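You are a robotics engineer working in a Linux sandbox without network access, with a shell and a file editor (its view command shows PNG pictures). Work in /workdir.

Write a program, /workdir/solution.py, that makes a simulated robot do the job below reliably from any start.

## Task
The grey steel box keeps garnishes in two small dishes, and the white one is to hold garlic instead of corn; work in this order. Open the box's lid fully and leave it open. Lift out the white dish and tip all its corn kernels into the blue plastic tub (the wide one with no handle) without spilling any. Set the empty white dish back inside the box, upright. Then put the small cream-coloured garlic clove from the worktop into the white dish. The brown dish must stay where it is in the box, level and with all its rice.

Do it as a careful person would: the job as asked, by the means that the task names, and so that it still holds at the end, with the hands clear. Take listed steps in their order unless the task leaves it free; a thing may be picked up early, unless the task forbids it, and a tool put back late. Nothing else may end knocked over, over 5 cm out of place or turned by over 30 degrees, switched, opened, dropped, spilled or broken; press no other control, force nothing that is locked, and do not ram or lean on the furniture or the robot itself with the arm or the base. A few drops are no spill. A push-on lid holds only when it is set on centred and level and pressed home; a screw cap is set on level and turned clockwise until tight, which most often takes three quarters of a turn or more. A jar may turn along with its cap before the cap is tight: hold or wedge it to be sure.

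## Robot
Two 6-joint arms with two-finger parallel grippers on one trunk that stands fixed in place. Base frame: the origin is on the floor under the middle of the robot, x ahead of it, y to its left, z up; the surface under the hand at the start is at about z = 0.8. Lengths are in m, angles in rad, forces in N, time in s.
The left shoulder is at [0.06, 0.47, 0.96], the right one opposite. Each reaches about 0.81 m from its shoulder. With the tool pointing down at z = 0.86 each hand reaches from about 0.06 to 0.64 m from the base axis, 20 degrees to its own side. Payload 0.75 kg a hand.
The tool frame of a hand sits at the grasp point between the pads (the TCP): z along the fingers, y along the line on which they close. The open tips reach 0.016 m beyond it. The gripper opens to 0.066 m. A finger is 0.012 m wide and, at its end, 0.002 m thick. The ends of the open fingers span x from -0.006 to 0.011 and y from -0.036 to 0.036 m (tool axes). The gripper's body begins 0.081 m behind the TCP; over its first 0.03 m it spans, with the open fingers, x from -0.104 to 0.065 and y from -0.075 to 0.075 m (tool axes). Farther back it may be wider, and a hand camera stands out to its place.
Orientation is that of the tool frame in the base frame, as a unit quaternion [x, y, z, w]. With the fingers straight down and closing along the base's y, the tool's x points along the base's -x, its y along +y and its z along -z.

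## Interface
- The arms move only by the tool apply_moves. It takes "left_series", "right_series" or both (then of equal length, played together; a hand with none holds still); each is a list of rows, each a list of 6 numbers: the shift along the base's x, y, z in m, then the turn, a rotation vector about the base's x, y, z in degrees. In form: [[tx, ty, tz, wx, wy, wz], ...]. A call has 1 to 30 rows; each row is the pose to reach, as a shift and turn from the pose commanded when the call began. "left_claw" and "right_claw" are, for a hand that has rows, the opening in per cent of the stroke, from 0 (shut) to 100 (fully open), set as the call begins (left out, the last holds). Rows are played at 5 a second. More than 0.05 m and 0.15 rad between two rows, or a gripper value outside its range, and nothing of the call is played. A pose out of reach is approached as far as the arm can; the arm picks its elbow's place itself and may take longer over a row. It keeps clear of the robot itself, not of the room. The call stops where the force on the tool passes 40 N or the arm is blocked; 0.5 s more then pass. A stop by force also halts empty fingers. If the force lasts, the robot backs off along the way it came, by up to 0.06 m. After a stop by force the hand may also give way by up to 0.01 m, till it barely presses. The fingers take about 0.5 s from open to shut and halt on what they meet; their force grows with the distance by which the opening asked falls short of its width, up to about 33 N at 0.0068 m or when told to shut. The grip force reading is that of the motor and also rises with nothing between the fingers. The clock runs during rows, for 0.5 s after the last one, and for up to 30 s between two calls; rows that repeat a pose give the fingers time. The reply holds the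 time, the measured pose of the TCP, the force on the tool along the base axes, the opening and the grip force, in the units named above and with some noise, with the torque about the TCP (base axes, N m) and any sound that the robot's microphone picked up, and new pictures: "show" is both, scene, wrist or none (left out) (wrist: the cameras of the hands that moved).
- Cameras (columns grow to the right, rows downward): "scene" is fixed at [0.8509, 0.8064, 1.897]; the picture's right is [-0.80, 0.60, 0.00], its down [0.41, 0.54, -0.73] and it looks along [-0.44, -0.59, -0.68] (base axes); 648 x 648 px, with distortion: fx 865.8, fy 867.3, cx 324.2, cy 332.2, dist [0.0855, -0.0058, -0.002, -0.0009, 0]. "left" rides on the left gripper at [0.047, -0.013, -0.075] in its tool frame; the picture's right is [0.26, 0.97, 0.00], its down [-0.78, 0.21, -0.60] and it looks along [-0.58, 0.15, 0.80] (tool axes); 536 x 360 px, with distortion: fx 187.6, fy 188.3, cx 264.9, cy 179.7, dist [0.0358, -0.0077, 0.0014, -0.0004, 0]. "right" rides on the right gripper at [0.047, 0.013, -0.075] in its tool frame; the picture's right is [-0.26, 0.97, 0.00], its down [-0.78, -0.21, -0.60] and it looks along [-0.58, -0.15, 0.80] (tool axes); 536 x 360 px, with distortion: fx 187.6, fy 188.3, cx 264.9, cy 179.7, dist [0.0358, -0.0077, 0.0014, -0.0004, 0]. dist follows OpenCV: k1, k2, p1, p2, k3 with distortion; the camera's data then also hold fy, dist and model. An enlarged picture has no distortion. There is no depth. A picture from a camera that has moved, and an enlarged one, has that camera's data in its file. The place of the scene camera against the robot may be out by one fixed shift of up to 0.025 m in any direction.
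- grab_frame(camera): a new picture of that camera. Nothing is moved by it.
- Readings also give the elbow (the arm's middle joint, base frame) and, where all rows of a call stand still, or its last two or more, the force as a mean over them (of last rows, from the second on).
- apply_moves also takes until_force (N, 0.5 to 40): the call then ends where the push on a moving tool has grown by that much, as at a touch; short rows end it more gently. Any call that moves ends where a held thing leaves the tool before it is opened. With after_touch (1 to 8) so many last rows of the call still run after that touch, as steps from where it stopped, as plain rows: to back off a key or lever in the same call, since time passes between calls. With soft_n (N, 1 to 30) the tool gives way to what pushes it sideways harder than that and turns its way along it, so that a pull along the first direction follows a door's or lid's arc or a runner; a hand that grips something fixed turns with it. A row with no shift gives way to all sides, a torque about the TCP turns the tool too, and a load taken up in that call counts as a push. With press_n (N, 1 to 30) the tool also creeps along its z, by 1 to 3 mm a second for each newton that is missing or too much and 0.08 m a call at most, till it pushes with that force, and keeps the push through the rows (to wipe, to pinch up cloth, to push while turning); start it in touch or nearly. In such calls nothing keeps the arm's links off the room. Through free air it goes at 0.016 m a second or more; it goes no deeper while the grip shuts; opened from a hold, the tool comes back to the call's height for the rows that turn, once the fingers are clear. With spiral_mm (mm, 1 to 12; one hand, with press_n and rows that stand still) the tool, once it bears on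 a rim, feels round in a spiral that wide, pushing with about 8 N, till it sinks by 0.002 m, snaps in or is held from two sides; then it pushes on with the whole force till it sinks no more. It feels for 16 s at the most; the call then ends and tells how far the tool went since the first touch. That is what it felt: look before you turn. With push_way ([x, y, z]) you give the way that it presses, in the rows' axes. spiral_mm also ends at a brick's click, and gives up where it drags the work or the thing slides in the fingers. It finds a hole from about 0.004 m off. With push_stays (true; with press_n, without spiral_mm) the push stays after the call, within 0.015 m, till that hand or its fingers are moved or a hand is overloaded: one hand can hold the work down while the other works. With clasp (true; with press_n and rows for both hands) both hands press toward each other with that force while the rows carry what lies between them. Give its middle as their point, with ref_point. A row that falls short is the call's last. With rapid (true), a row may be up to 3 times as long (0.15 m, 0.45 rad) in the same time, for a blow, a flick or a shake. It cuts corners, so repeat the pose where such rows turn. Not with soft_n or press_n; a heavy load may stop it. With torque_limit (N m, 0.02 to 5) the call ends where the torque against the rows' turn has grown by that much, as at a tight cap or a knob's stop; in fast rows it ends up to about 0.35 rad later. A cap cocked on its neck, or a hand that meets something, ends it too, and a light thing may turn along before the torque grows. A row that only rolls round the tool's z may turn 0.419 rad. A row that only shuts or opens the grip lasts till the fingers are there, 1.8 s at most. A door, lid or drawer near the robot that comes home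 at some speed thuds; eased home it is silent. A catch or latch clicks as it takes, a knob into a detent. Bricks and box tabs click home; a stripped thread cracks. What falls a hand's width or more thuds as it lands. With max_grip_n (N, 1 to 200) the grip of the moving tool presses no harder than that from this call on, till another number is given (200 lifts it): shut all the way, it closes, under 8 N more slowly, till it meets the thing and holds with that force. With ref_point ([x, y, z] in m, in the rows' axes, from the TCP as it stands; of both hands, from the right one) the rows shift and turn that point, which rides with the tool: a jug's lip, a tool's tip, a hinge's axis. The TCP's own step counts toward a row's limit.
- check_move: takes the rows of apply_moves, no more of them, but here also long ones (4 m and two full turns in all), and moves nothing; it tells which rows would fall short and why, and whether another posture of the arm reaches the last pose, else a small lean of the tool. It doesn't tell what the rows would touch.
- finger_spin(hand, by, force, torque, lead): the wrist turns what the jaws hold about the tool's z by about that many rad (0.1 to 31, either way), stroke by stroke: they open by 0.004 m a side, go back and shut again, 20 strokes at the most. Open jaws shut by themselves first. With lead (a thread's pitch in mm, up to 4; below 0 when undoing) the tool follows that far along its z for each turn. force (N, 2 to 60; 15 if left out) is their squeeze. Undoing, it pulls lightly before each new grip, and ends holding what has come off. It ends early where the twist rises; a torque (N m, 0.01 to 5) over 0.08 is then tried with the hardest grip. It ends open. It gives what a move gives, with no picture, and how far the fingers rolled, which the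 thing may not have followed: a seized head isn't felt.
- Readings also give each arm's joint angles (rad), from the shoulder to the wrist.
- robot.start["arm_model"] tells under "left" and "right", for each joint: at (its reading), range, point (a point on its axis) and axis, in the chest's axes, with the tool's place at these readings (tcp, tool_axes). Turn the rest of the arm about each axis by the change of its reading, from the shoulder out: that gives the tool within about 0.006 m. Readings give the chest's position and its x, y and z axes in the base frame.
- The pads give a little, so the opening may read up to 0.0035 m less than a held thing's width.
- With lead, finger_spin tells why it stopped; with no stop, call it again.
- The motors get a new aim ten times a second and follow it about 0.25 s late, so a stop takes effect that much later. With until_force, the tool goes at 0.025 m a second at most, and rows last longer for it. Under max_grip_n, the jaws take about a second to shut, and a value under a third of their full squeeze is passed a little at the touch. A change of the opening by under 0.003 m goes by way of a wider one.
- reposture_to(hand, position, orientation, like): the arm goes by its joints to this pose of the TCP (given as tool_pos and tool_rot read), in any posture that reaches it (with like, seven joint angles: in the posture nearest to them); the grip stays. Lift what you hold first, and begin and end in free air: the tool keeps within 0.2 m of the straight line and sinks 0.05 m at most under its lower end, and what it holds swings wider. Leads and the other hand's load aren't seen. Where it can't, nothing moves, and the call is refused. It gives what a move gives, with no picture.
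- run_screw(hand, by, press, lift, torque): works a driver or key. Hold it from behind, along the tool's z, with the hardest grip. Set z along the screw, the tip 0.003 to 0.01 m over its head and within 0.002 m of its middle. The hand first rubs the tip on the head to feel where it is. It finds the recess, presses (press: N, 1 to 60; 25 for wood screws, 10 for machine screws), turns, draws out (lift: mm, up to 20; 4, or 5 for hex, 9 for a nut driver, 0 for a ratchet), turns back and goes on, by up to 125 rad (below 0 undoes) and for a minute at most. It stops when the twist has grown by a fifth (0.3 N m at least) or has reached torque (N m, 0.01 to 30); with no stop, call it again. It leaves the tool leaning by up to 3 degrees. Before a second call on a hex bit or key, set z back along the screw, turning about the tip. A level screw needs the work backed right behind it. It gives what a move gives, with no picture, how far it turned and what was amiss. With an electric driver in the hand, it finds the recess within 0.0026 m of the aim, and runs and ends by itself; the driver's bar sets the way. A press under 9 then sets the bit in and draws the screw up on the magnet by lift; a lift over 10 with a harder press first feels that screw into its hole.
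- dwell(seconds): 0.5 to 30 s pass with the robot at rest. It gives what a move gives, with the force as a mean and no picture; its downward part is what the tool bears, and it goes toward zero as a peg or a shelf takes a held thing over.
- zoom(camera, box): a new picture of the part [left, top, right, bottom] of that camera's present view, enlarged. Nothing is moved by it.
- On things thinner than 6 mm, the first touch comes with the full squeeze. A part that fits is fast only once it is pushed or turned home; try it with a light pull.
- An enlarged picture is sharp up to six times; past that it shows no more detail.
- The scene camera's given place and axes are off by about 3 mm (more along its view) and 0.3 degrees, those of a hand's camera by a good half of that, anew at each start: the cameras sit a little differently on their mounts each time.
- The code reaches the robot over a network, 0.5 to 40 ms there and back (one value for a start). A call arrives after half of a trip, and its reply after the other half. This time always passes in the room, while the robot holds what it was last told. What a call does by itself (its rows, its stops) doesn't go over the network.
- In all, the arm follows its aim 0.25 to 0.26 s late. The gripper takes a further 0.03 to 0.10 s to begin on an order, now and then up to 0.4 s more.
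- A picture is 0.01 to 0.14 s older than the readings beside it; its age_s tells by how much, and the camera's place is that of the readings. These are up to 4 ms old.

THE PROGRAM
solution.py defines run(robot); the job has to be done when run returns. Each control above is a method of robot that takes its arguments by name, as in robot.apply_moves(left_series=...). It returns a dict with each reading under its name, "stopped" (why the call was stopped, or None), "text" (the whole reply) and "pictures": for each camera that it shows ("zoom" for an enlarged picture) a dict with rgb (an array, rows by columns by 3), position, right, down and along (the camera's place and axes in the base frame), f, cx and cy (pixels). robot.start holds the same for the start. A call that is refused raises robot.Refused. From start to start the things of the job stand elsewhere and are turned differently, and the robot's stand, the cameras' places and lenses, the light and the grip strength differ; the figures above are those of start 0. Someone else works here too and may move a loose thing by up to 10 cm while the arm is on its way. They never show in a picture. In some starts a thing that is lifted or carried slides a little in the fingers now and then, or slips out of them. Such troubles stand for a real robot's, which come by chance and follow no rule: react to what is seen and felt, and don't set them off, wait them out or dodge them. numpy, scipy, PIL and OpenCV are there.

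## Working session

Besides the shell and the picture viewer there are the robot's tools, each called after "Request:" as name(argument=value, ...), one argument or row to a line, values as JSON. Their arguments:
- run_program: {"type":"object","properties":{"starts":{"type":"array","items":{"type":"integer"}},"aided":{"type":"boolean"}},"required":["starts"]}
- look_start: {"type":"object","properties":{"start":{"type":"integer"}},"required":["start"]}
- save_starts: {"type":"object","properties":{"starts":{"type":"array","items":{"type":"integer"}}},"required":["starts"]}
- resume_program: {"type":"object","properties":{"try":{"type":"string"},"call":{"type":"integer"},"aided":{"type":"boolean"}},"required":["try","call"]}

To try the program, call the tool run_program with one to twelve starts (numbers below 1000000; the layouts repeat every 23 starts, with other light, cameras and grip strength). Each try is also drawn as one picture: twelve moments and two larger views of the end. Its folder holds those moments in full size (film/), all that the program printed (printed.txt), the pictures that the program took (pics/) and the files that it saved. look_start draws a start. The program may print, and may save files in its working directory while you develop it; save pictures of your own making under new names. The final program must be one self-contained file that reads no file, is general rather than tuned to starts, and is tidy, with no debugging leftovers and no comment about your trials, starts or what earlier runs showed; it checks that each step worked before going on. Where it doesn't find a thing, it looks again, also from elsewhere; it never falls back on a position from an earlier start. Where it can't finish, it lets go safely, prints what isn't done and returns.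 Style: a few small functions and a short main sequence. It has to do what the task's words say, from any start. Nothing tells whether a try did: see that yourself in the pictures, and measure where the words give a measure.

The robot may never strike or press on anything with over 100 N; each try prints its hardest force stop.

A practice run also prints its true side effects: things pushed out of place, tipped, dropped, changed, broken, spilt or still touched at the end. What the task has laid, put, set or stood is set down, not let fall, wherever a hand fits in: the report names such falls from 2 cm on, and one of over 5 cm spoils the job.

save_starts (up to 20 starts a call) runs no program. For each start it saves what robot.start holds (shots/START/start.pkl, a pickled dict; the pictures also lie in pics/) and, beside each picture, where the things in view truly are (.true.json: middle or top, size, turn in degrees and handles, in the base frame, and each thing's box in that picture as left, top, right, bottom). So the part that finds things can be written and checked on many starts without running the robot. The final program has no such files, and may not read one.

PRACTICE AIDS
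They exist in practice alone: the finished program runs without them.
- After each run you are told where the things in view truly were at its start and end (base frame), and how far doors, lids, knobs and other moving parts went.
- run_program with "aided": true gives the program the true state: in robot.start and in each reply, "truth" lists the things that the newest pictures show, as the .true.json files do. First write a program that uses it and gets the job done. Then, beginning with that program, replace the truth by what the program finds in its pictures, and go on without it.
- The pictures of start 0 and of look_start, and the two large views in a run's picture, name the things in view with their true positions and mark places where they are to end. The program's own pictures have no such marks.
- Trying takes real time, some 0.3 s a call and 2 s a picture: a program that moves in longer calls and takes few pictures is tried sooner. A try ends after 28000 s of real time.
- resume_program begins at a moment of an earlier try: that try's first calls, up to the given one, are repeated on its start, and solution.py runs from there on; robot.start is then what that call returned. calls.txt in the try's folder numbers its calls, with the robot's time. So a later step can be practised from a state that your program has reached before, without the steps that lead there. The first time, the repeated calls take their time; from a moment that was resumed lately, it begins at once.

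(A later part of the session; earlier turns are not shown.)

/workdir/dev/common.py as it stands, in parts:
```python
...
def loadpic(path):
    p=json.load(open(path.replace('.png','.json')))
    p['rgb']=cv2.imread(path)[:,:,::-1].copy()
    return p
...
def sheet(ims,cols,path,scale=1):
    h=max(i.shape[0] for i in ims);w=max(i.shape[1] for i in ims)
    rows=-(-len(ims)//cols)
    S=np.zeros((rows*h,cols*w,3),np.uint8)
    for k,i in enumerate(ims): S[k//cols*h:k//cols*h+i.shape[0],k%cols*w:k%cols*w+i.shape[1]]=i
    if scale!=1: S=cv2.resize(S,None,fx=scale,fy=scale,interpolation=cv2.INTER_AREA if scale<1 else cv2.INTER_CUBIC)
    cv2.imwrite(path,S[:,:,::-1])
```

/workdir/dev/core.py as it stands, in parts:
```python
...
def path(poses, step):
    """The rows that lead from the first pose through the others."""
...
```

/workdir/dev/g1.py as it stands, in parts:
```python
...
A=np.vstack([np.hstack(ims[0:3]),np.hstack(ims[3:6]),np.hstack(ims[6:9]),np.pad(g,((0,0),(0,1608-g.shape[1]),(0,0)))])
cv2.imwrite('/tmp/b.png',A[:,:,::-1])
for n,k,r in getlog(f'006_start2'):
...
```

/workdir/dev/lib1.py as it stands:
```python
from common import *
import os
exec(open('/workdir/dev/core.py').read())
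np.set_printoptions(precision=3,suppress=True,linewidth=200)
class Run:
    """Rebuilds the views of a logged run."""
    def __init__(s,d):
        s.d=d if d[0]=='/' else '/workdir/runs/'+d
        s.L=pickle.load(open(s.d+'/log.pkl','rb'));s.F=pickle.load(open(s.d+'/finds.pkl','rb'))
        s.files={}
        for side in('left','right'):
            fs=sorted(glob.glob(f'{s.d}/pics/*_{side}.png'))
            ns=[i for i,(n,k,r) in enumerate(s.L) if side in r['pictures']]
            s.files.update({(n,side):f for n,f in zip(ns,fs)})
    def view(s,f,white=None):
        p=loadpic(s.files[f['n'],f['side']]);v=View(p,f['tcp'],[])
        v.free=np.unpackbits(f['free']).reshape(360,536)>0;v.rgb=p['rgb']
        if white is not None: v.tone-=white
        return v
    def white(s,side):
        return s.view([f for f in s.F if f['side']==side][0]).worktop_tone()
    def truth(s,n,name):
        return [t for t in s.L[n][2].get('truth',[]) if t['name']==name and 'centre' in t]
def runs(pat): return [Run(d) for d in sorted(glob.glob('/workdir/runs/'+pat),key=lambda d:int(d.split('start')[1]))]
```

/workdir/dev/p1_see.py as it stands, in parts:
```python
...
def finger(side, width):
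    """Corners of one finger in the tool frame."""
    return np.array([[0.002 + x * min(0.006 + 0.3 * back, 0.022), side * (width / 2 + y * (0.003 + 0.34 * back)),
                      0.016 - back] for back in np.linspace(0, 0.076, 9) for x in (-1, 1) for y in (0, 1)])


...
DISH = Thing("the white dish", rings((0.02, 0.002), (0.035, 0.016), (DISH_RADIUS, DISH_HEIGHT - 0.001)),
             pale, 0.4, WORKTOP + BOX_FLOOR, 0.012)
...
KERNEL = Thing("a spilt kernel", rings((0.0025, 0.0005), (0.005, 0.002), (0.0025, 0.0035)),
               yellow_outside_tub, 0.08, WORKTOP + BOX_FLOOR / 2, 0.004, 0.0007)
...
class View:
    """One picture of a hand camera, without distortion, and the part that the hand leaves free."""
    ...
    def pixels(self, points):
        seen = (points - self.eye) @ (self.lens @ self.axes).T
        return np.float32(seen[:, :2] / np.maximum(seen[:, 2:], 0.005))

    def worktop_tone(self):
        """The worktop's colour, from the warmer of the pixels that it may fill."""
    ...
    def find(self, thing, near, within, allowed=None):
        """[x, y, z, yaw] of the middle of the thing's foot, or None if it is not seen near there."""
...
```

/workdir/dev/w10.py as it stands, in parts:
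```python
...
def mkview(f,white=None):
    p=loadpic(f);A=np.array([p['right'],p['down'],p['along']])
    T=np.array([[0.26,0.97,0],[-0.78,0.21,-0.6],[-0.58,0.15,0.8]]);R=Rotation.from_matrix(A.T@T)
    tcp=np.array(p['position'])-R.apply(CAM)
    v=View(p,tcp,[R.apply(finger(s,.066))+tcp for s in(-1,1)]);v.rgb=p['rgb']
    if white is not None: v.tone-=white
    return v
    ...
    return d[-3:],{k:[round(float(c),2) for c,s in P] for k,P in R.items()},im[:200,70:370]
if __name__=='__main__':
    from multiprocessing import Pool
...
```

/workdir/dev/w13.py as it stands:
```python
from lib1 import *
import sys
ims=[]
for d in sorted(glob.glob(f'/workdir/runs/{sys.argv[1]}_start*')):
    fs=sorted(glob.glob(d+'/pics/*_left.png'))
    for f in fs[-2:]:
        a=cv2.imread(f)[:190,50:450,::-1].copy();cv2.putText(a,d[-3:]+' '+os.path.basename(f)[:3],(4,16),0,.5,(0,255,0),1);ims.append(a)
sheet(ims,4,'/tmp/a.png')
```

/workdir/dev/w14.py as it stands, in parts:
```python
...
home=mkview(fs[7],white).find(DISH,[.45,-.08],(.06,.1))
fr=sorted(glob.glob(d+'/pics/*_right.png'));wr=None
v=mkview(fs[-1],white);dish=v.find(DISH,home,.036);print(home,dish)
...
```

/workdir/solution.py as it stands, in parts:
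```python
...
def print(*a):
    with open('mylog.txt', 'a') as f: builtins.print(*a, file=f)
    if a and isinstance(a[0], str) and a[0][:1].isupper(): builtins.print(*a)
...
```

Request:
run_program(
  starts=[238,242,142],
  aided=true,
)

```text
start 238: the program ran to its end; ended at 234 s after 162 calls; force stops 0; side effects: none; picture: runs/046_start238/film.png
truly, at the start (base frame, m): cash box lid middle [0.429, -0.12, 0.873], turned to -0.0 degrees (shut 0.0, open 100.0); plastic tub middle [0.358, 0.152, 0.845], turned -93.0 degrees; garlic clove middle [0.252, 0.089, 0.807], turned 47.0 degrees; cash box hook middle [0.331, -0.131, 0.834], turned to 80.0 degrees (shut 0.0, open 80.0); cash box middle [0.43, -0.12, 0.832], turned -90.0 degrees; press lever middle [0.65, -0.1, 0.997], turned to 115.0 degrees (shut -14.0, open 115.0); press plate middle [0.647, 0.215, 0.933], turned to 105.0 degrees (shut 0.0, open 105.0)
truly, at the end (base frame, m): cash box lid middle [0.543, -0.122, 0.953], turned to 100.0 degrees (shut 0.0, open 100.0); dip dish middle [0.429, -0.063, 0.819], turned -86.0 degrees; plastic tub middle [0.358, 0.151, 0.845], turned -93.0 degrees; cash box top [0.43, -0.123, 0.804], turned -90.0 degrees; garlic clove middle [0.43, -0.06, 0.818], turned 9.0 degrees; dip dish middle [0.43, -0.183, 0.819], turned -90.0 degrees; cash box hook middle [0.331, -0.134, 0.834], turned to 80.0 degrees (shut 0.0, open 80.0); plastic cup middle [0.57, -0.45, 0.854], turned -90.0 degrees; cash box middle [0.43, -0.123, 0.832], turned -90.0 degrees; press plate middle [0.647, 0.215, 0.933], turned to 105.0 degrees (shut 0.0, open 105.0); enamel mug middle [0.57, -0.59, 0.84], turned -70.0 degrees; kitchen scale middle [0.63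, 0.42, 0.809], turned -90.0 degrees
truly, parts that move: cash box lid turns from 0 (shut) to 100 (open) degrees: -0 at the start, -0 to 100 on the way, 100 at the end; cash box hook turns from 0 (shut) to 80 (open) degrees: 80 at the start, 80 to 80 on the way, 80 at the end; press lever turns from -14 (shut) to 115 (open) degrees: 115 at the start, 115 to 115 on the way, 115 at the end; press plate turns from 0 (shut) to 105 (open) degrees: 105 at the start, 105 to 105 on the way, 105 at the end; kitchen scale tare button slides from 0 (shut) to 2 (open) mm: -0 at the start, -0 to -0 on the way, -0 at the end

start 242: the program ran to its end; ended at 226 s after 159 calls; force stops 2, the hardest at 40 N; side effects: none; picture: runs/046_start242/film.png
truly, at the start (base frame, m): cash box lid middle [0.429, -0.17, 0.873], turned to -0.0 degrees (shut 0.0, open 100.0); plastic tub middle [0.374, 0.176, 0.845], turned -26.0 degrees; garlic clove middle [0.32, 0.0, 0.807], turned 30.0 degrees; cash box hook middle [0.331, -0.181, 0.834], turned to 80.0 degrees (shut 0.0, open 80.0); cash box middle [0.43, -0.17, 0.832], turned -90.0 degrees; press lever middle [0.65, -0.15, 0.997], turned to 115.0 degrees (shut -14.0, open 115.0); kitchen scale tare button middle [0.544, 0.315, 0.819], slid to -0.0 (shut 0.0, open 0.002)
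truly, at the end (base frame, m): cash box lid middle [0.546, -0.174, 0.953], turned to 100.0 degrees (shut 0.0, open 100.0); dip dish middle [0.432, -0.118, 0.819], turned -91.0 degrees; plastic tub middle [0.374, 0.176, 0.845], turned -26.0 degrees; cash box top [0.433, -0.173, 0.804], turned -90.0 degrees; garlic clove middle [0.431, -0.116, 0.819], turned 73.0 degrees; dip dish middle [0.432, -0.233, 0.819], turned -91.0 degrees; cash box hook middle [0.333, -0.183, 0.834], turned to 80.0 degrees (shut 0.0, open 80.0); cash box middle [0.433, -0.173, 0.832], turned -90.0 degrees; plastic cup middle [0.57, -0.5, 0.854], turned -90.0 degrees; press lever middle [0.65, -0.15, 0.997], turned to 115.0 degrees (shut -14.0, open 115.0); press plate middle [0.647, 0.165, 0.933], turned to 105.0 degrees (shut 0.0, open 105.0); kitchen scale middle [0.63, 0.37, 0.809], turned -90.0 degrees; enamel mug middle [0.57, -0.64, 0.84], turned -70.0 degrees
truly, parts that move: cash box lid turns from 0 (shut) to 100 (open) degrees: -0 at the start, -0 to 100 on the way, 100 at the end; cash box hook turns from 0 (shut) to 80 (open) degrees: 80 at the start, 80 to 80 on the way, 80 at the end; press lever turns from -14 (shut) to 115 (open) degrees: 115 at the start, 115 to 115 on the way, 115 at the end; kitchen scale tare button slides from 0 (shut) to 2 (open) mm: -0 at the start, -0 to -0 on the way, -0 at the end; press plate turns from 0 (shut) to 105 (open) degrees: 105 at the start, 105 to 105 on the way, 105 at the end

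start 142: the program ran to its end; ended at 239 s after 164 calls; force stops 0; side effects: none; picture: runs/046_start142/film.png
truly, at the start (base frame, m): cash box lid middle [0.429, -0.07, 0.873], turned to -0.0 degrees (shut 0.0, open 100.0); plastic tub middle [0.394, 0.143, 0.845], turned 1.0 degrees; garlic clove middle [0.266, 0.031, 0.807], turned -11.0 degrees; cash box hook middle [0.331, -0.081, 0.834], turned to 80.0 degrees (shut 0.0, open 80.0); cash box middle [0.43, -0.07, 0.832], turned -90.0 degrees; press lever middle [0.65, -0.05, 0.997], turned to 115.0 degrees (shut -14.0, open 115.0)
truly, at the end (base frame, m): cash box lid middle [0.545, -0.07, 0.953], turned to 100.0 degrees (shut 0.0, open 100.0); dip dish middle [0.434, -0.014, 0.819], turned -83.0 degrees; plastic tub middle [0.394, 0.143, 0.845], turned 1.0 degrees; cash box top [0.432, -0.07, 0.804], turned -90.0 degrees; garlic clove middle [0.435, -0.014, 0.818], turned -13.0 degrees; dip dish middle [0.432, -0.13, 0.819], turned -90.0 degrees; plastic cup middle [0.57, -0.4, 0.854], turned -90.0 degrees; press plate middle [0.647, 0.265, 0.933], turned to 105.0 degrees (shut 0.0, open 105.0); cash box hook middle [0.333, -0.08, 0.834], turned to 80.0 degrees (shut 0.0, open 80.0); enamel mug middle [0.57, -0.54, 0.84], turned -70.0 degrees; cash box middle [0.432, -0.07, 0.832], turned -90.0 degrees; kitchen scale middle [0.63, 0.47, 0.809], turned -90.0 degrees
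truly, parts that move: cash box lid turns from 0 (shut) to 100 (open) degrees: -0 at the start, -0 to 100 on the way, 100 at the end; cash box hook turns from 0 (shut) to 80 (open) degrees: 80 at the start, 80 to 80 on the way, 80 at the end; press lever turns from -14 (shut) to 115 (open) degrees: 115 at the start, 115 to 115 on the way, 115 at the end; press plate turns from 0 (shut) to 105 (open) degrees: 105 at the start, 105 to 105 on the way, 105 at the end; kitchen scale tare button slides from 0 (shut) to 2 (open) mm: -0 at the start, -0 to -0 on the way, -0 at the end
```

```bash
cd /workdir/dev && cp core.py ../solution.py; grep -B3 -A2 "^stop" ../runs/046_start242/mylog.txt | cut -c1-200; python - <<'EOF'
from lib1 import *
r=Run('046_start242')
for i,(n,k,q) in enumerate(r.L):
    if q.get('stopped'):
        side='left' if 'left_series' in k else 'right'
        p=np.array(q[side+'_tool_pos']);R=Rotation.from_quat(q[side+'_tool_rot']);w=p-R.apply([0,0,.2])
        print(i,side,q['t'],p,'span',round(norm(w-[.06,.47 if side=='left' else -.47,.96]),3),'elbow',q[side+'_elbow'],q[side+'_ft_force'],q['stopped'][:200])
        print('  tool z',R.apply([0,0,1]))
EOF
```

```text
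59 l grip 0 w 0.0033 moved [ 0.3 -0.4  0.1]
60 l t88 to [ 0.3888 -0.1199  0.9939] [-58.  30.  40.] err [ -8.   15.7 -36.6] F [ 15. -28.  -0.] w 0.0033  
best the tub 21.5 -128.113
stop 61 stopped in row 2 (left hand): the force on the tool passed its limit a
stop 62 stopped in row 3 (left hand): the force on the tool passed its limit a
63 l t94 to [0.36   0.1957 0.9893] [-128.   15.   40.] err [ 2.5 -6.1 -4.4] F [ 16. -12.  -0.] w 0.0027  
  see 64 l the tub [ 0.3792  0.179   0.7988 -0.0292] vs truth [ 5.2  3.  -1.2] [0.0, 0.79, 0.01]
61 left 89.5 [ 0.377 -0.096  0.963] span 0.587 elbow [0.185, 0.243, 1.121] [-14.6, 27.7, -6.1] stopped in row 2 (left hand): the force on the tool passed its limit at 40 N (the readings are from after the stop); the commanded pose is now the measured one
  tool z [ 0.219 -0.395 -0.892]
62 left 90.6 [ 0.378 -0.092  0.959] span 0.584 elbow [0.1848, 0.2458, 1.128] [-13.6, 24.7, -6.5] stopped in row 3 (left hand): the force on the tool passed its limit at 40 N (the readings are from after the stop); the commanded pose is now the measured one
  tool z [ 0.207 -0.396 -0.895]
```

```bash
cd /workdir/dev && cp core.py core_047.py && cp core.py ../solution.py && python -m py_compile ../solution.py && awk 'length>120' core.py; tail -42 ../solution.py
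```

```text
def withdraw(*hands):
    for hand in hands:
        with suppress(Failure):
            if hand.load is not None:
                hand.set_down()
        with suppress(Failure):
            if hand.squeeze > 3 and THINNEST_GRIP < hand.width < 0.05:
                hand.grip(max(hand.width + 0.012, 0.02))
            hand.load = None
            hand.park()


def check_for_spills(left, right, job):
    """Look over the box and the worktop, and report any corn that lies there."""
    dishes = [DISH.shape + place[:3] for place in (job.dish, job.brown_dish)]
    right.park()
    for point in (job.home[:3], (job.home + job.tub)[:3] / 2):
        left.travel(left.vantage(point, 0.18), opening=FULL_OPENING)
        if left.look(*dishes).find(KERNEL, [0.4, point[1]], (0.14, 0.16)) is not None:
            print("Not done: some corn lies spilt outside the tub")
            return


def run(robot):
    hands = Hand(robot, "left"), Hand(robot, "right")
    job = SimpleNamespace(pinch_room=0.011)
    steps = [(open_lid, "open the lid"), (empty_dish, "empty the white dish into the tub"),
             (add_garlic, "put the garlic into the white dish"), (check_for_spills, "check for spilt corn")]
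    withdraw(*hands)
    for number, (step, _) in enumerate(steps):
        for _ in range(TRIES):
            try:
                step(*hands, job)
                break
            except Failure as failure:
                print(f"Trouble: {failure}")
                withdraw(*hands)
        else:
            print("Not done:", "; ".join(name for _, name in steps[number:]))
            return
    withdraw(*hands)
```

Request:
run_program(
  starts=[248,249,250,251,252,253,254,255,256,257,258,259],
)

```text
start 248: the program ran to its end; ended at 234 s after 160 calls; force stops 0; side effects: none; picture: runs/047_start248/film.png
truly, at the start (base frame, m): cash box lid middle [0.429, -0.07, 0.873], turned to -0.0 degrees (shut 0.0, open 100.0); plastic tub middle [0.339, 0.264, 0.845], turned 45.0 degrees; garlic clove middle [0.275, 0.055, 0.807], turned -106.0 degrees; cash box hook middle [0.331, -0.081, 0.834], turned to 80.0 degrees (shut 0.0, open 80.0); cash box middle [0.43, -0.07, 0.832], turned -90.0 degrees; press lever middle [0.65, -0.05, 0.997], turned to 115.0 degrees (shut -14.0, open 115.0)
truly, at the end (base frame, m): cash box lid middle [0.543, -0.071, 0.953], turned to 100.0 degrees (shut 0.0, open 100.0); dip dish middle [0.428, -0.015, 0.819], turned -81.0 degrees; plastic tub middle [0.339, 0.264, 0.845], turned 45.0 degrees; cash box top [0.43, -0.072, 0.804], turned -90.0 degrees; garlic clove middle [0.427, -0.018, 0.819], turned -91.0 degrees; dip dish middle [0.43, -0.132, 0.819], turned -90.0 degrees; plastic cup middle [0.57, -0.4, 0.854], turned -90.0 degrees; kitchen scale tare button middle [0.544, 0.415, 0.819], slid to -0.0 (shut 0.0, open 0.002); press plate middle [0.647, 0.265, 0.933], turned to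 105.0 degrees (shut 0.0, open 105.0); cash box hook middle [0.33, -0.083, 0.834], turned to 80.0 degrees (shut 0.0, open 80.0); enamel mug middle [0.57, -0.54, 0.84], turned -70.0 degrees; cash box middle [0.43, -0.072, 0.832], turned -90.0 degrees; kitchen scale middle [0.63, 0.47, 0.809], turned -90.0 degrees
truly, parts that move: cash box lid turns from 0 (shut) to 100 (open) degrees: -0 at the start, -0 to 100 on the way, 100 at the end; cash box hook turns from 0 (shut) to 80 (open) degrees: 80 at the start, 80 to 80 on the way, 80 at the end; press lever turns from -14 (shut) to 115 (open) degrees: 115 at the start, 115 to 115 on the way, 115 at the end; kitchen scale tare button slides from 0 (shut) to 2 (open) mm: -0 at the start, -0 to -0 on the way, -0 at the end; press plate turns from 0 (shut) to 105 (open) degrees: 105 at the start, 105 to 105 on the way, 105 at the end

start 249: the program ran to its end; ended at 237 s after 160 calls; force stops 0; side effects: none; picture: runs/047_start249/film.png
truly, at the start (base frame, m): cash box lid middle [0.429, -0.07, 0.873], turned to -0.0 degrees (shut 0.0, open 100.0); plastic tub middle [0.321, 0.278, 0.845], turned 100.0 degrees; garlic clove middle [0.267, 0.057, 0.807], turned -158.0 degrees; cash box hook middle [0.331, -0.081, 0.834], turned to 80.0 degrees (shut 0.0, open 80.0); cash box middle [0.43, -0.07, 0.832], turned -90.0 degrees; press plate middle [0.647, 0.265, 0.933], turned to 105.0 degrees (shut 0.0, open 105.0); press lever middle [0.65, -0.05, 0.997], turned to 115.0 degrees (shut -14.0, open 115.0)
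truly, at the end (base frame, m): cash box lid middle [0.545, -0.071, 0.953], turned to 100.0 degrees (shut 0.0, open 100.0); dip dish middle [0.434, -0.006, 0.819], turned -81.0 degrees; plastic tub middle [0.321, 0.278, 0.845], turned 100.0 degrees; cash box top [0.432, -0.071, 0.804], turned -90.0 degrees; garlic clove middle [0.431, -0.006, 0.818], turned -128.0 degrees; dip dish middle [0.432, -0.131, 0.819], turned -90.0 degrees; plastic cup middle [0.57, -0.4, 0.854], turned -90.0 degrees; kitchen scale tare button middle [0.544, 0.415, 0.819], slid to -0.0 (shut 0.0, open 0.002); press plate middle [0.647, 0.265, 0.933], turned to 105.0 degrees (shut 0.0, open 105.0); cash box hook middle [0.333, -0.082, 0.834], turned to 80.0 degrees (shut 0.0, open 80.0); enamel mug middle [0.57, -0.54, 0.84], turned -70.0 degrees; cash box middle [0.432, -0.071, 0.832], turned -90.0 degrees; kitchen scale middle [0.63, 0.47, 0.809], turned -90.0 degrees
truly, parts that move: cash box lid turns from 0 (shut) to 100 (open) degrees: -0 at the start, -0 to 100 on the way, 100 at the end; cash box hook turns from 0 (shut) to 80 (open) degrees: 80 at the start, 80 to 80 on the way, 80 at the end; press plate turns from 0 (shut) to 105 (open) degrees: 105 at the start, 105 to 105 on the way, 105 at the end; press lever turns from -14 (shut) to 115 (open) degrees: 115 at the start, 115 to 115 on the way, 115 at the end; kitchen scale tare button slides from 0 (shut) to 2 (open) mm: -0 at the start, -0 to -0 on the way, -0 at the end

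start 250: the program ran to its end; ended at 255 s after 178 calls; force stops 0; side effects: none; picture: runs/047_start250/film.png
truly, at the start (base frame, m): cash box lid middle [0.429, -0.02, 0.873], turned to -0.0 degrees (shut 0.0, open 100.0); plastic tub middle [0.458, 0.303, 0.845], turned -170.0 degrees; garlic clove middle [0.271, 0.045, 0.807], turned 113.0 degrees; cash box hook middle [0.331, -0.031, 0.834], turned to 80.0 degrees (shut 0.0, open 80.0); cash box middle [0.43, -0.02, 0.832], turned -90.0 degrees; press lever middle [0.65, 0.0, 0.997], turned to 115.0 degrees (shut -14.0, open 115.0); press plate middle [0.647, 0.315, 0.933], turned to 105.0 degrees (shut 0.0, open 105.0)
truly, at the end (base frame, m): cash box lid middle [0.547, -0.017, 0.953], turned to 100.0 degrees (shut 0.0, open 100.0); dip dish middle [0.433, 0.043, 0.819], turned -80.0 degrees; plastic tub middle [0.458, 0.303, 0.845], turned -170.0 degrees; cash box top [0.433, -0.018, 0.804], turned -90.0 degrees; garlic clove middle [0.44, 0.044, 0.818], turned 177.0 degrees; dip dish middle [0.434, -0.078, 0.819], turned -90.0 degrees; plastic cup middle [0.57, -0.35, 0.854], turned -90.0 degrees; kitchen scale tare button middle [0.544, 0.465, 0.819], slid to -0.0 (shut 0.0, open 0.002); press plate middle [0.647, 0.315, 0.933], turned to 105.0 degrees (shut 0.0, open 105.0); cash box hook middle [0.334, -0.029, 0.834], turned to 80.0 degrees (shut 0.0, open 80.0)
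truly, parts that move: cash box lid turns from 0 (shut) to 100 (open) degrees: -0 at the start, -0 to 100 on the way, 100 at the end; cash box hook turns from 0 (shut) to 80 (open) degrees: 80 at the start, 80 to 80 on the way, 80 at the end; press lever turns from -14 (shut) to 115 (open) degrees: 115 at the start, 115 to 115 on the way, 115 at the end; press plate turns from 0 (shut) to 105 (open) degrees: 105 at the start, 105 to 105 on the way, 105 at the end; kitchen scale tare button slides from 0 (shut) to 2 (open) mm: -0 at the start, -0 to -0 on the way, -0 at the end
Trouble: the garlic is no longer where it was

start 251: the program ran to its end; ended at 308 s after 212 calls; force stops 0; side effects: none; picture: runs/047_start251/film.png
truly, at the start (base frame, m): cash box lid middle [0.479, -0.12, 0.873], turned to -0.0 degrees (shut 0.0, open 100.0); plastic tub middle [0.423, 0.224, 0.845], turned -40.0 degrees; garlic clove middle [0.319, 0.033, 0.807], turned 32.0 degrees; cash box hook middle [0.381, -0.131, 0.834], turned to 80.0 degrees (shut 0.0, open 80.0); cash box middle [0.48, -0.12, 0.832], turned -90.0 degrees; press lever middle [0.7, -0.1, 0.997], turned to 115.0 degrees (shut -14.0, open 115.0)
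truly, at the end (base frame, m): cash box lid middle [0.596, -0.121, 0.953], turned to 100.0 degrees (shut 0.0, open 100.0); dip dish middle [0.484, -0.064, 0.819], turned -88.0 degrees; plastic tub middle [0.423, 0.224, 0.845], turned -40.0 degrees; cash box top [0.482, -0.121, 0.804], turned -90.0 degrees; garlic clove middle [0.484, -0.06, 0.819], turned 71.0 degrees; dip dish middle [0.482, -0.181, 0.819], turned -90.0 degrees; cash box hook middle [0.383, -0.132, 0.834], turned to 80.0 degrees (shut 0.0, open 80.0); plastic cup middle [0.62, -0.45, 0.854], turned -90.0 degrees; cash box middle [0.482, -0.121, 0.832], turned -90.0 degrees
truly, parts that move: cash box lid turns from 0 (shut) to 100 (open) degrees: -0 at the start, -0 to 100 on the way, 100 at the end; cash box hook turns from 0 (shut) to 80 (open) degrees: 80 at the start, 80 to 80 on the way, 80 at the end; press lever turns from -14 (shut) to 115 (open) degrees: 115 at the start, 115 to 115 on the way, 115 at the end; kitchen scale tare button slides from 0 (shut) to 2 (open) mm: -0 at the start, -0 to -0 on the way, -0 at the end; press plate turns from 0 (shut) to 105 (open) degrees: 105 at the start, 105 to 105 on the way, 105 at the end
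Trouble: the fingers did not get down to the dish
Trouble: the garlic is no longer where it was

start 252: the program ran to its end; ended at 272 s after 194 calls; force stops 1, the hardest at 42 N; side effects: none; picture: runs/047_start252/film.png
truly, at the start (base frame, m): cash box lid middle [0.429, -0.07, 0.873], turned to -0.0 degrees (shut 0.0, open 100.0); plastic tub middle [0.372, 0.29, 0.845], turned -180.0 degrees; garlic clove middle [0.257, 0.211, 0.807], turned -158.0 degrees; cash box hook middle [0.331, -0.081, 0.834], turned to 80.0 degrees (shut 0.0, open 80.0); cash box middle [0.43, -0.07, 0.832], turned -90.0 degrees; press lever middle [0.65, -0.05, 0.997], turned to 115.0 degrees (shut -14.0, open 115.0)
truly, at the end (base frame, m): cash box lid middle [0.542, -0.068, 0.953], turned to 100.0 degrees (shut 0.0, open 100.0); dip dish middle [0.425, -0.01, 0.819], turned -78.0 degrees; plastic tub middle [0.372, 0.29, 0.845], turned -180.0 degrees; cash box top [0.429, -0.069, 0.804], turned -89.0 degrees; garlic clove middle [0.427, -0.011, 0.818], turned 123.0 degrees; dip dish middle [0.43, -0.129, 0.819], turned -89.0 degrees; plastic cup middle [0.57, -0.4, 0.854], turned -90.0 degrees; press plate middle [0.647, 0.265, 0.933], turned to 105.0 degrees (shut 0.0, open 105.0); cash box hook middle [0.33, -0.081, 0.834], turned to 80.0 degrees (shut 0.0, open 80.0); cash box middle [0.429, -0.069, 0.832], turned -89.0 degrees; kitchen scale middle [0.63, 0.47, 0.809], turned -90.0 degrees
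truly, parts that move: cash box lid turns from 0 (shut) to 100 (open) degrees: -0 at the start, -0 to 100 on the way, 100 at the end; cash box hook turns from 0 (shut) to 80 (open) degrees: 80 at the start, 80 to 80 on the way, 80 at the end; press lever turns from -14 (shut) to 115 (open) degrees: 115 at the start, 115 to 115 on the way, 115 at the end; press plate turns from 0 (shut) to 105 (open) degrees: 105 at the start, 105 to 105 on the way, 105 at the end; kitchen scale tare button slides from 0 (shut) to 2 (open) mm: -0 at the start, -0 to -0 on the way, -0 at the end
Trouble: the garlic was missed

start 253: the program ran to its end; ended at 241 s after 162 calls; force stops 0; side effects: none; picture: runs/047_start253/film.png
truly, at the start (base frame, m): cash box lid middle [0.429, -0.12, 0.873], turned to -0.0 degrees (shut 0.0, open 100.0); plastic tub middle [0.366, 0.185, 0.845], turned -7.0 degrees; garlic clove middle [0.289, -0.1, 0.807], turned -147.0 degrees; cash box hook middle [0.331, -0.131, 0.834], turned to 80.0 degrees (shut 0.0, open 80.0); cash box middle [0.43, -0.12, 0.832], turned -90.0 degrees; press lever middle [0.65, -0.1, 0.997], turned to 115.0 degrees (shut -14.0, open 115.0); press plate middle [0.647, 0.215, 0.933], turned to 105.0 degrees (shut 0.0, open 105.0)
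truly, at the end (base frame, m): cash box lid middle [0.545, -0.121, 0.953], turned to 100.0 degrees (shut 0.0, open 100.0); dip dish middle [0.424, -0.064, 0.819], turned -80.0 degrees; plastic tub middle [0.366, 0.185, 0.845], turned -7.0 degrees; cash box top [0.432, -0.121, 0.804], turned -90.0 degrees; garlic clove middle [0.427, -0.066, 0.818], turned -71.0 degrees; dip dish middle [0.432, -0.182, 0.819], turned -90.0 degrees; cash box hook middle [0.332, -0.132, 0.834], turned to 80.0 degrees (shut 0.0, open 80.0); plastic cup middle [0.57, -0.45, 0.854], turned -90.0 degrees; cash box middle [0.432, -0.121, 0.832], turned -90.0 degrees; press plate middle [0.647, 0.215, 0.933], turned to 105.0 degrees (shut 0.0, open 105.0); enamel mug middle [0.57, -0.59, 0.84], turned -70.0 degrees; kitchen scale middle [0.63, 0.42, 0.809], turned -90.0 degrees
truly, parts that move: cash box lid turns from 0 (shut) to 100 (open) degrees: -0 at the start, -0 to 100 on the way, 100 at the end; cash box hook turns from 0 (shut) to 80 (open) degrees: 80 at the start, 80 to 80 on the way, 80 at the end; press lever turns from -14 (shut) to 115 (open) degrees: 115 at the start, 115 to 115 on the way, 115 at the end; press plate turns from 0 (shut) to 105 (open) degrees: 105 at the start, 105 to 105 on the way, 105 at the end; kitchen scale tare button slides from 0 (shut) to 2 (open) mm: -0 at the start, -0 to -0 on the way, -0 at the end

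start 254: the program ran to its end; ended at 253 s after 163 calls; force stops 0; side effects: none; picture: runs/047_start254/film.png
truly, at the start (base frame, m): cash box lid middle [0.429, -0.12, 0.873], turned to -0.0 degrees (shut 0.0, open 100.0); plastic tub middle [0.337, 0.235, 0.845], turned -77.0 degrees; garlic clove middle [0.278, -0.071, 0.807], turned 143.0 degrees; cash box hook middle [0.331, -0.131, 0.834], turned to 80.0 degrees (shut 0.0, open 80.0); cash box middle [0.43, -0.12, 0.832], turned -90.0 degrees; press lever middle [0.65, -0.1, 0.997], turned to 115.0 degrees (shut -14.0, open 115.0); press plate middle [0.647, 0.215, 0.933], turned to 105.0 degrees (shut 0.0, open 105.0)
truly, at the end (base frame, m): cash box lid middle [0.544, -0.121, 0.953], turned to 100.0 degrees (shut 0.0, open 100.0); dip dish middle [0.427, -0.06, 0.819], turned -85.0 degrees; plastic tub middle [0.337, 0.235, 0.845], turned -77.0 degrees; cash box top [0.431, -0.122, 0.804], turned -90.0 degrees; garlic clove middle [0.423, -0.055, 0.818], turned 57.0 degrees; dip dish middle [0.431, -0.182, 0.819], turned -90.0 degrees; cash box hook middle [0.332, -0.133, 0.834], turned to 80.0 degrees (shut 0.0, open 80.0); plastic cup middle [0.57, -0.45, 0.854], turned -90.0 degrees; kitchen scale tare button middle [0.544, 0.365, 0.819], slid to -0.0 (shut 0.0, open 0.002); cash box middle [0.431, -0.122, 0.832], turned -90.0 degrees; press plate middle [0.647, 0.215, 0.933], turned to 105.0 degrees (shut 0.0, open 105.0); enamel mug middle [0.57, -0.59, 0.84], turned -70.0 degrees; kitchen scale middle [0.63, 0.42, 0.809], turned -90.0 degrees
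truly, parts that move: cash box lid turns from 0 (shut) to 100 (open) degrees: -0 at the start, -0 to 100 on the way, 100 at the end; cash box hook turns from 0 (shut) to 80 (open) degrees: 80 at the start, 80 to 80 on the way, 80 at the end; press lever turns from -14 (shut) to 115 (open) degrees: 115 at the start, 115 to 115 on the way, 115 at the end; press plate turns from 0 (shut) to 105 (open) degrees: 105 at the start, 105 to 105 on the way, 105 at the end; kitchen scale tare button slides from 0 (shut) to 2 (open) mm: -0 at the start, -0 to -0 on the way, -0 at the end

start 255: the program ran to its end; ended at 240 s after 161 calls; force stops 0; side effects: none; picture: runs/047_start255/film.png
truly, at the start (base frame, m): cash box lid middle [0.479, -0.12, 0.873], turned to -0.0 degrees (shut 0.0, open 100.0); plastic tub middle [0.47, 0.133, 0.845], turned 62.0 degrees; garlic clove middle [0.302, 0.097, 0.807], turned -144.0 degrees; cash box hook middle [0.381, -0.131, 0.834], turned to 80.0 degrees (shut 0.0, open 80.0); cash box middle [0.48, -0.12, 0.832], turned -90.0 degrees
truly, at the end (base frame, m): cash box lid middle [0.593, -0.124, 0.953], turned to 100.0 degrees (shut 0.0, open 100.0); dip dish middle [0.476, -0.066, 0.819], turned -89.0 degrees; plastic tub middle [0.47, 0.133, 0.845], turned 62.0 degrees; cash box top [0.48, -0.122, 0.804], turned -91.0 degrees; garlic clove middle [0.478, -0.065, 0.819], turned -130.0 degrees; dip dish middle [0.479, -0.182, 0.819], turned -91.0 degrees; cash box hook middle [0.38, -0.131, 0.834], turned to 80.0 degrees (shut 0.0, open 80.0); plastic cup middle [0.62, -0.45, 0.854], turned -90.0 degrees; cash box middle [0.48, -0.122, 0.832], turned -91.0 degrees
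truly, parts that move: cash box lid turns from 0 (shut) to 100 (open) degrees: -0 at the start, -0 to 100 on the way, 100 at the end; cash box hook turns from 0 (shut) to 80 (open) degrees: 80 at the start, 80 to 80 on the way, 80 at the end; kitchen scale tare button slides from 0 (shut) to 2 (open) mm: -0 at the start, -0 to -0 on the way, -0 at the end; press lever turns from -14 (shut) to 115 (open) degrees: 115 at the start, 115 to 115 on the way, 115 at the end; press plate turns from 0 (shut) to 105 (open) degrees: 105 at the start, 105 to 105 on the way, 105 at the end

start 256: the program ran to its end; ended at 244 s after 164 calls; force stops 0; side effects: none; picture: runs/047_start256/film.png
truly, at the start (base frame, m): cash box lid middle [0.429, -0.12, 0.873], turned to -0.0 degrees (shut 0.0, open 100.0); plastic tub middle [0.401, 0.122, 0.845], turned 169.0 degrees; garlic clove middle [0.301, -0.049, 0.807], turned 120.0 degrees; cash box hook middle [0.331, -0.131, 0.834], turned to 80.0 degrees (shut 0.0, open 80.0); cash box middle [0.43, -0.12, 0.832], turned -90.0 degrees; press lever middle [0.65, -0.1, 0.997], turned to 115.0 degrees (shut -14.0, open 115.0); kitchen scale tare button middle [0.544, 0.365, 0.819], slid to -0.0 (shut 0.0, open 0.002)
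truly, at the end (base frame, m): cash box lid middle [0.543, -0.122, 0.953], turned to 100.0 degrees (shut 0.0, open 100.0); dip dish middle [0.428, -0.07, 0.819], turned -94.0 degrees; plastic tub middle [0.401, 0.122, 0.845], turned 169.0 degrees; cash box top [0.43, -0.123, 0.804], turned -90.0 degrees; garlic clove middle [0.43, -0.066, 0.818], turned -178.0 degrees; dip dish middle [0.43, -0.183, 0.819], turned -90.0 degrees; cash box hook middle [0.33, -0.134, 0.834], turned to 80.0 degrees (shut 0.0, open 80.0); plastic cup middle [0.57, -0.45, 0.854], turned -90.0 degrees; cash box middle [0.43, -0.123, 0.832], turned -90.0 degrees; press plate middle [0.647, 0.215, 0.933], turned to 105.0 degrees (shut 0.0, open 105.0); enamel mug middle [0.57, -0.59, 0.84], turned -70.0 degrees; kitchen scale middle [0.63, 0.42, 0.809], turned -90.0 degrees
truly, parts that move: cash box lid turns from 0 (shut) to 100 (open) degrees: -0 at the start, -0 to 100 on the way, 100 at the end; cash box hook turns from 0 (shut) to 80 (open) degrees: 80 at the start, 80 to 80 on the way, 80 at the end; press lever turns from -14 (shut) to 115 (open) degrees: 115 at the start, 115 to 115 on the way, 115 at the end; kitchen scale tare button slides from 0 (shut) to 2 (open) mm: -0 at the start, -0 to -0 on the way, -0 at the end; press plate turns from 0 (shut) to 105 (open) degrees: 105 at the start, 105 to 105 on the way, 105 at the end
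Not done: some corn lies spilt outside the tub

start 257: the program ran to its end; ended at 274 s after 187 calls; force stops 0; side effects: none; picture: runs/047_start257/film.png
truly, at the start (base frame, m): cash box lid middle [0.429, -0.07, 0.873], turned to -0.0 degrees (shut 0.0, open 100.0); plastic tub middle [0.394, 0.143, 0.845], turned 1.0 degrees; garlic clove middle [0.266, 0.031, 0.807], turned -11.0 degrees; cash box hook middle [0.331, -0.081, 0.834], turned to 80.0 degrees (shut 0.0, open 80.0); cash box middle [0.43, -0.07, 0.832], turned -90.0 degrees; press lever middle [0.65, -0.05, 0.997], turned to 115.0 degrees (shut -14.0, open 115.0)
truly, at the end (base frame, m): cash box lid middle [0.546, -0.069, 0.953], turned to 100.0 degrees (shut 0.0, open 100.0); dip dish middle [0.434, -0.015, 0.819], turned -80.0 degrees; plastic tub middle [0.394, 0.143, 0.845], turned 1.0 degrees; cash box top [0.433, -0.07, 0.804], turned -90.0 degrees; garlic clove middle [0.435, -0.014, 0.818], turned 161.0 degrees; dip dish middle [0.433, -0.13, 0.819], turned -90.0 degrees; plastic cup middle [0.57, -0.4, 0.854], turned -90.0 degrees; cash box hook middle [0.334, -0.082, 0.834], turned to 80.0 degrees (shut 0.0, open 80.0); press plate middle [0.647, 0.265, 0.933], turned to 105.0 degrees (shut 0.0, open 105.0); enamel mug middle [0.57, -0.54, 0.84], turned -70.0 degrees; cash box middle [0.433, -0.07, 0.832], turned -90.0 degrees; kitchen scale middle [0.63, 0.47, 0.809], turned -90.0 degrees
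truly, parts that move: cash box lid turns from 0 (shut) to 100 (open) degrees: -0 at the start, -0 to 100 on the way, 100 at the end; cash box hook turns from 0 (shut) to 80 (open) degrees: 80 at the start, 80 to 80 on the way, 80 at the end; press lever turns from -14 (shut) to 115 (open) degrees: 115 at the start, 115 to 115 on the way, 115 at the end; press plate turns from 0 (shut) to 105 (open) degrees: 105 at the start, 105 to 105 on the way, 105 at the end; kitchen scale tare button slides from 0 (shut) to 2 (open) mm: -0 at the start, -0 to -0 on the way, -0 at the end
Trouble: the garlic is no longer where it was

start 258: the program ran to its end; ended at 225 s after 162 calls; force stops 0; side effects: none; picture: runs/047_start258/film.png
truly, at the start (base frame, m): cash box lid middle [0.429, -0.12, 0.873], turned to -0.0 degrees (shut 0.0, open 100.0); plastic tub middle [0.36, 0.222, 0.845], turned -63.0 degrees; garlic clove middle [0.371, 0.034, 0.807], turned 38.0 degrees; cash box hook middle [0.331, -0.131, 0.834], turned to 80.0 degrees (shut 0.0, open 80.0); cash box middle [0.43, -0.12, 0.832], turned -90.0 degrees; press lever middle [0.65, -0.1, 0.997], turned to 115.0 degrees (shut -14.0, open 115.0); press plate middle [0.647, 0.215, 0.933], turned to 105.0 degrees (shut 0.0, open 105.0)
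truly, at the end (base frame, m): cash box lid middle [0.547, -0.121, 0.953], turned to 100.0 degrees (shut 0.0, open 100.0); dip dish middle [0.438, -0.061, 0.819], turned -91.0 degrees; plastic tub middle [0.36, 0.222, 0.845], turned -63.0 degrees; cash box top [0.434, -0.119, 0.804], turned -91.0 degrees; garlic clove middle [0.439, -0.073, 0.819], turned 54.0 degrees; dip dish middle [0.433, -0.18, 0.819], turned -91.0 degrees; cash box hook middle [0.335, -0.129, 0.834], turned to 80.0 degrees (shut 0.0, open 80.0); plastic cup middle [0.57, -0.45, 0.854], turned -90.0 degrees; kitchen scale tare button middle [0.544, 0.365, 0.819], slid to -0.0 (shut 0.0, open 0.002); cash box middle [0.434, -0.119, 0.832], turned -91.0 degrees; press plate middle [0.647, 0.215, 0.933], turned to 105.0 degrees (shut 0.0, open 105.0); enamel mug middle [0.57, -0.59, 0.84], turned -70.0 degrees; kitchen scale middle [0.63, 0.42, 0.809], turned -90.0 degrees
truly, parts that move: cash box lid turns from 0 (shut) to 100 (open) degrees: -0 at the start, -0 to 100 on the way, 100 at the end; cash box hook turns from 0 (shut) to 80 (open) degrees: 80 at the start, 80 to 80 on the way, 80 at the end; press lever turns from -14 (shut) to 115 (open) degrees: 115 at the start, 115 to 115 on the way, 115 at the end; press plate turns from 0 (shut) to 105 (open) degrees: 105 at the start, 105 to 105 on the way, 105 at the end; kitchen scale tare button slides from 0 (shut) to 2 (open) mm: -0 at the start, -0 to -0 on the way, -0 at the end

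start 259: the program ran to its end; ended at 227 s after 158 calls; force stops 0; side effects: none; picture: runs/047_start259/film.png
truly, at the start (base frame, m): cash box lid middle [0.429, -0.12, 0.873], turned to -0.0 degrees (shut 0.0, open 100.0); plastic tub middle [0.437, 0.136, 0.845], turned -13.0 degrees; garlic clove middle [0.297, 0.082, 0.807], turned -27.0 degrees; cash box hook middle [0.331, -0.131, 0.834], turned to 80.0 degrees (shut 0.0, open 80.0); cash box middle [0.43, -0.12, 0.832], turned -90.0 degrees; press lever middle [0.65, -0.1, 0.997], turned to 115.0 degrees (shut -14.0, open 115.0); press plate middle [0.647, 0.215, 0.933], turned to 105.0 degrees (shut 0.0, open 105.0)
truly, at the end (base frame, m): cash box lid middle [0.54, -0.12, 0.953], turned to 100.0 degrees (shut 0.0, open 100.0); dip dish middle [0.423, -0.059, 0.819], turned -81.0 degrees; plastic tub middle [0.437, 0.136, 0.845], turned -13.0 degrees; cash box top [0.427, -0.121, 0.804], turned -89.0 degrees; garlic clove middle [0.423, -0.057, 0.818], turned -13.0 degrees; dip dish middle [0.428, -0.181, 0.819], turned -90.0 degrees; cash box hook middle [0.328, -0.132, 0.834], turned to 80.0 degrees (shut 0.0, open 80.0); plastic cup middle [0.57, -0.45, 0.854], turned -90.0 degrees; cash box middle [0.427, -0.121, 0.832], turned -89.0 degrees; press plate middle [0.647, 0.215, 0.933], turned to 105.0 degrees (shut 0.0, open 105.0); enamel mug middle [0.57, -0.59, 0.84], turned -70.0 degrees; kitchen scale middle [0.63, 0.42, 0.809], turned -90.0 degrees
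truly, parts that move: cash box lid turns from 0 (shut) to 100 (open) degrees: -0 at the start, -0 to 100 on the way, 100 at the end; cash box hook turns from 0 (shut) to 80 (open) degrees: 80 at the start, 80 to 80 on the way, 80 at the end; press lever turns from -14 (shut) to 115 (open) degrees: 115 at the start, 115 to 115 on the way, 115 at the end; press plate turns from 0 (shut) to 105 (open) degrees: 105 at the start, 105 to 105 on the way, 105 at the end; kitchen scale tare button slides from 0 (shut) to 2 (open) mm: -0 at the start, -0 to -0 on the way, -0 at the end
```

```bash
cd /workdir/dev; python w13.py 047; cat > w15.py <<'EOF'
from w10 import *
import sys
def camview(f,white,side):
    p=loadpic(f);A=np.array([p['right'],p['down'],p['along']]);s=1 if side=='left' else -1
    T=np.array([[0.26*s,0.97,0],[-0.78,0.21*s,-0.6],[-0.58,0.15*s,0.8]]);R=Rotation.from_matrix(A.T@T)
    tcp=np.array(p['position'])-R.apply([.047,-.013*s,-.075]);v=View(p,tcp,[R.apply(finger(k,.066))+tcp for k in(-1,1)]);v.rgb=p['rgb']
    if white is not None: v.tone-=white
    return v
def final_views(d):
    """the two closing views with both dishes blanked, as the program had them"""
    fs=sorted(glob.glob(d+'/pics/*_left.png'));fr=sorted(glob.glob(d+'/pics/*_right.png'))
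    white=camview(fs[1],None,'left').worktop_tone();wr=camview(fr[1],None,'right').worktop_tone()
    home=mkview(fs[5],white).find(DISH,[.45,-.04],(.06,.11))
    n=lambda f:int(os.path.basename(f)[:3])
    last=[f for f in fs[-2:] if n(f)>n(fr[-1]) and norm(np.subtract(loadpic(f)['position'],loadpic(fs[fs.index(f)-1])['position']))>.002]
    prev=max([f for f in fs+fr if n(f)<n(last[0])],key=n)
    dish=(camview(prev,wr,'right') if 'right' in prev[-10:] else mkview(prev,white)).find(DISH,home,.036)
    out=[]
    for f in last:
        v=mkview(f,white);b=np.zeros(v.free.shape,np.uint8)
        for c in(dish[:3],home[:3]-[0,.114,0]): cv2.fillConvexPoly(b,cv2.convexHull(np.int32(v.pixels(DISH.shape+c))),1)
        v.free&=cv2.dilate(b,np.ones((9,9)))==0;out.append(v)
    return home,out
if __name__=='__main__':
    home,V=final_views('/workdir/runs/047_start256');ims=[]
    for v,y in zip(V,(home[1],home[1]+.09)):
        k=v.find(KERNEL,[.4,y],(.14,.16));print(k)
        im=cv2.undistort(v.rgb,v.lens,np.array([0.0358,-0.0077,0.0014,-0.0004,0]));im[~v.free]//=2
        if k is not None: cv2.circle(im,tuple(np.int32(v.pixels(k[None,:3])[0])),10,(0,255,0),1)
        ims.append(im)
    sheet(ims,2,'/tmp/b.png',1.4)
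EOF
python w15.py
```

```text
None
[ 0.434 -0.047  0.802  0.91 ]
```

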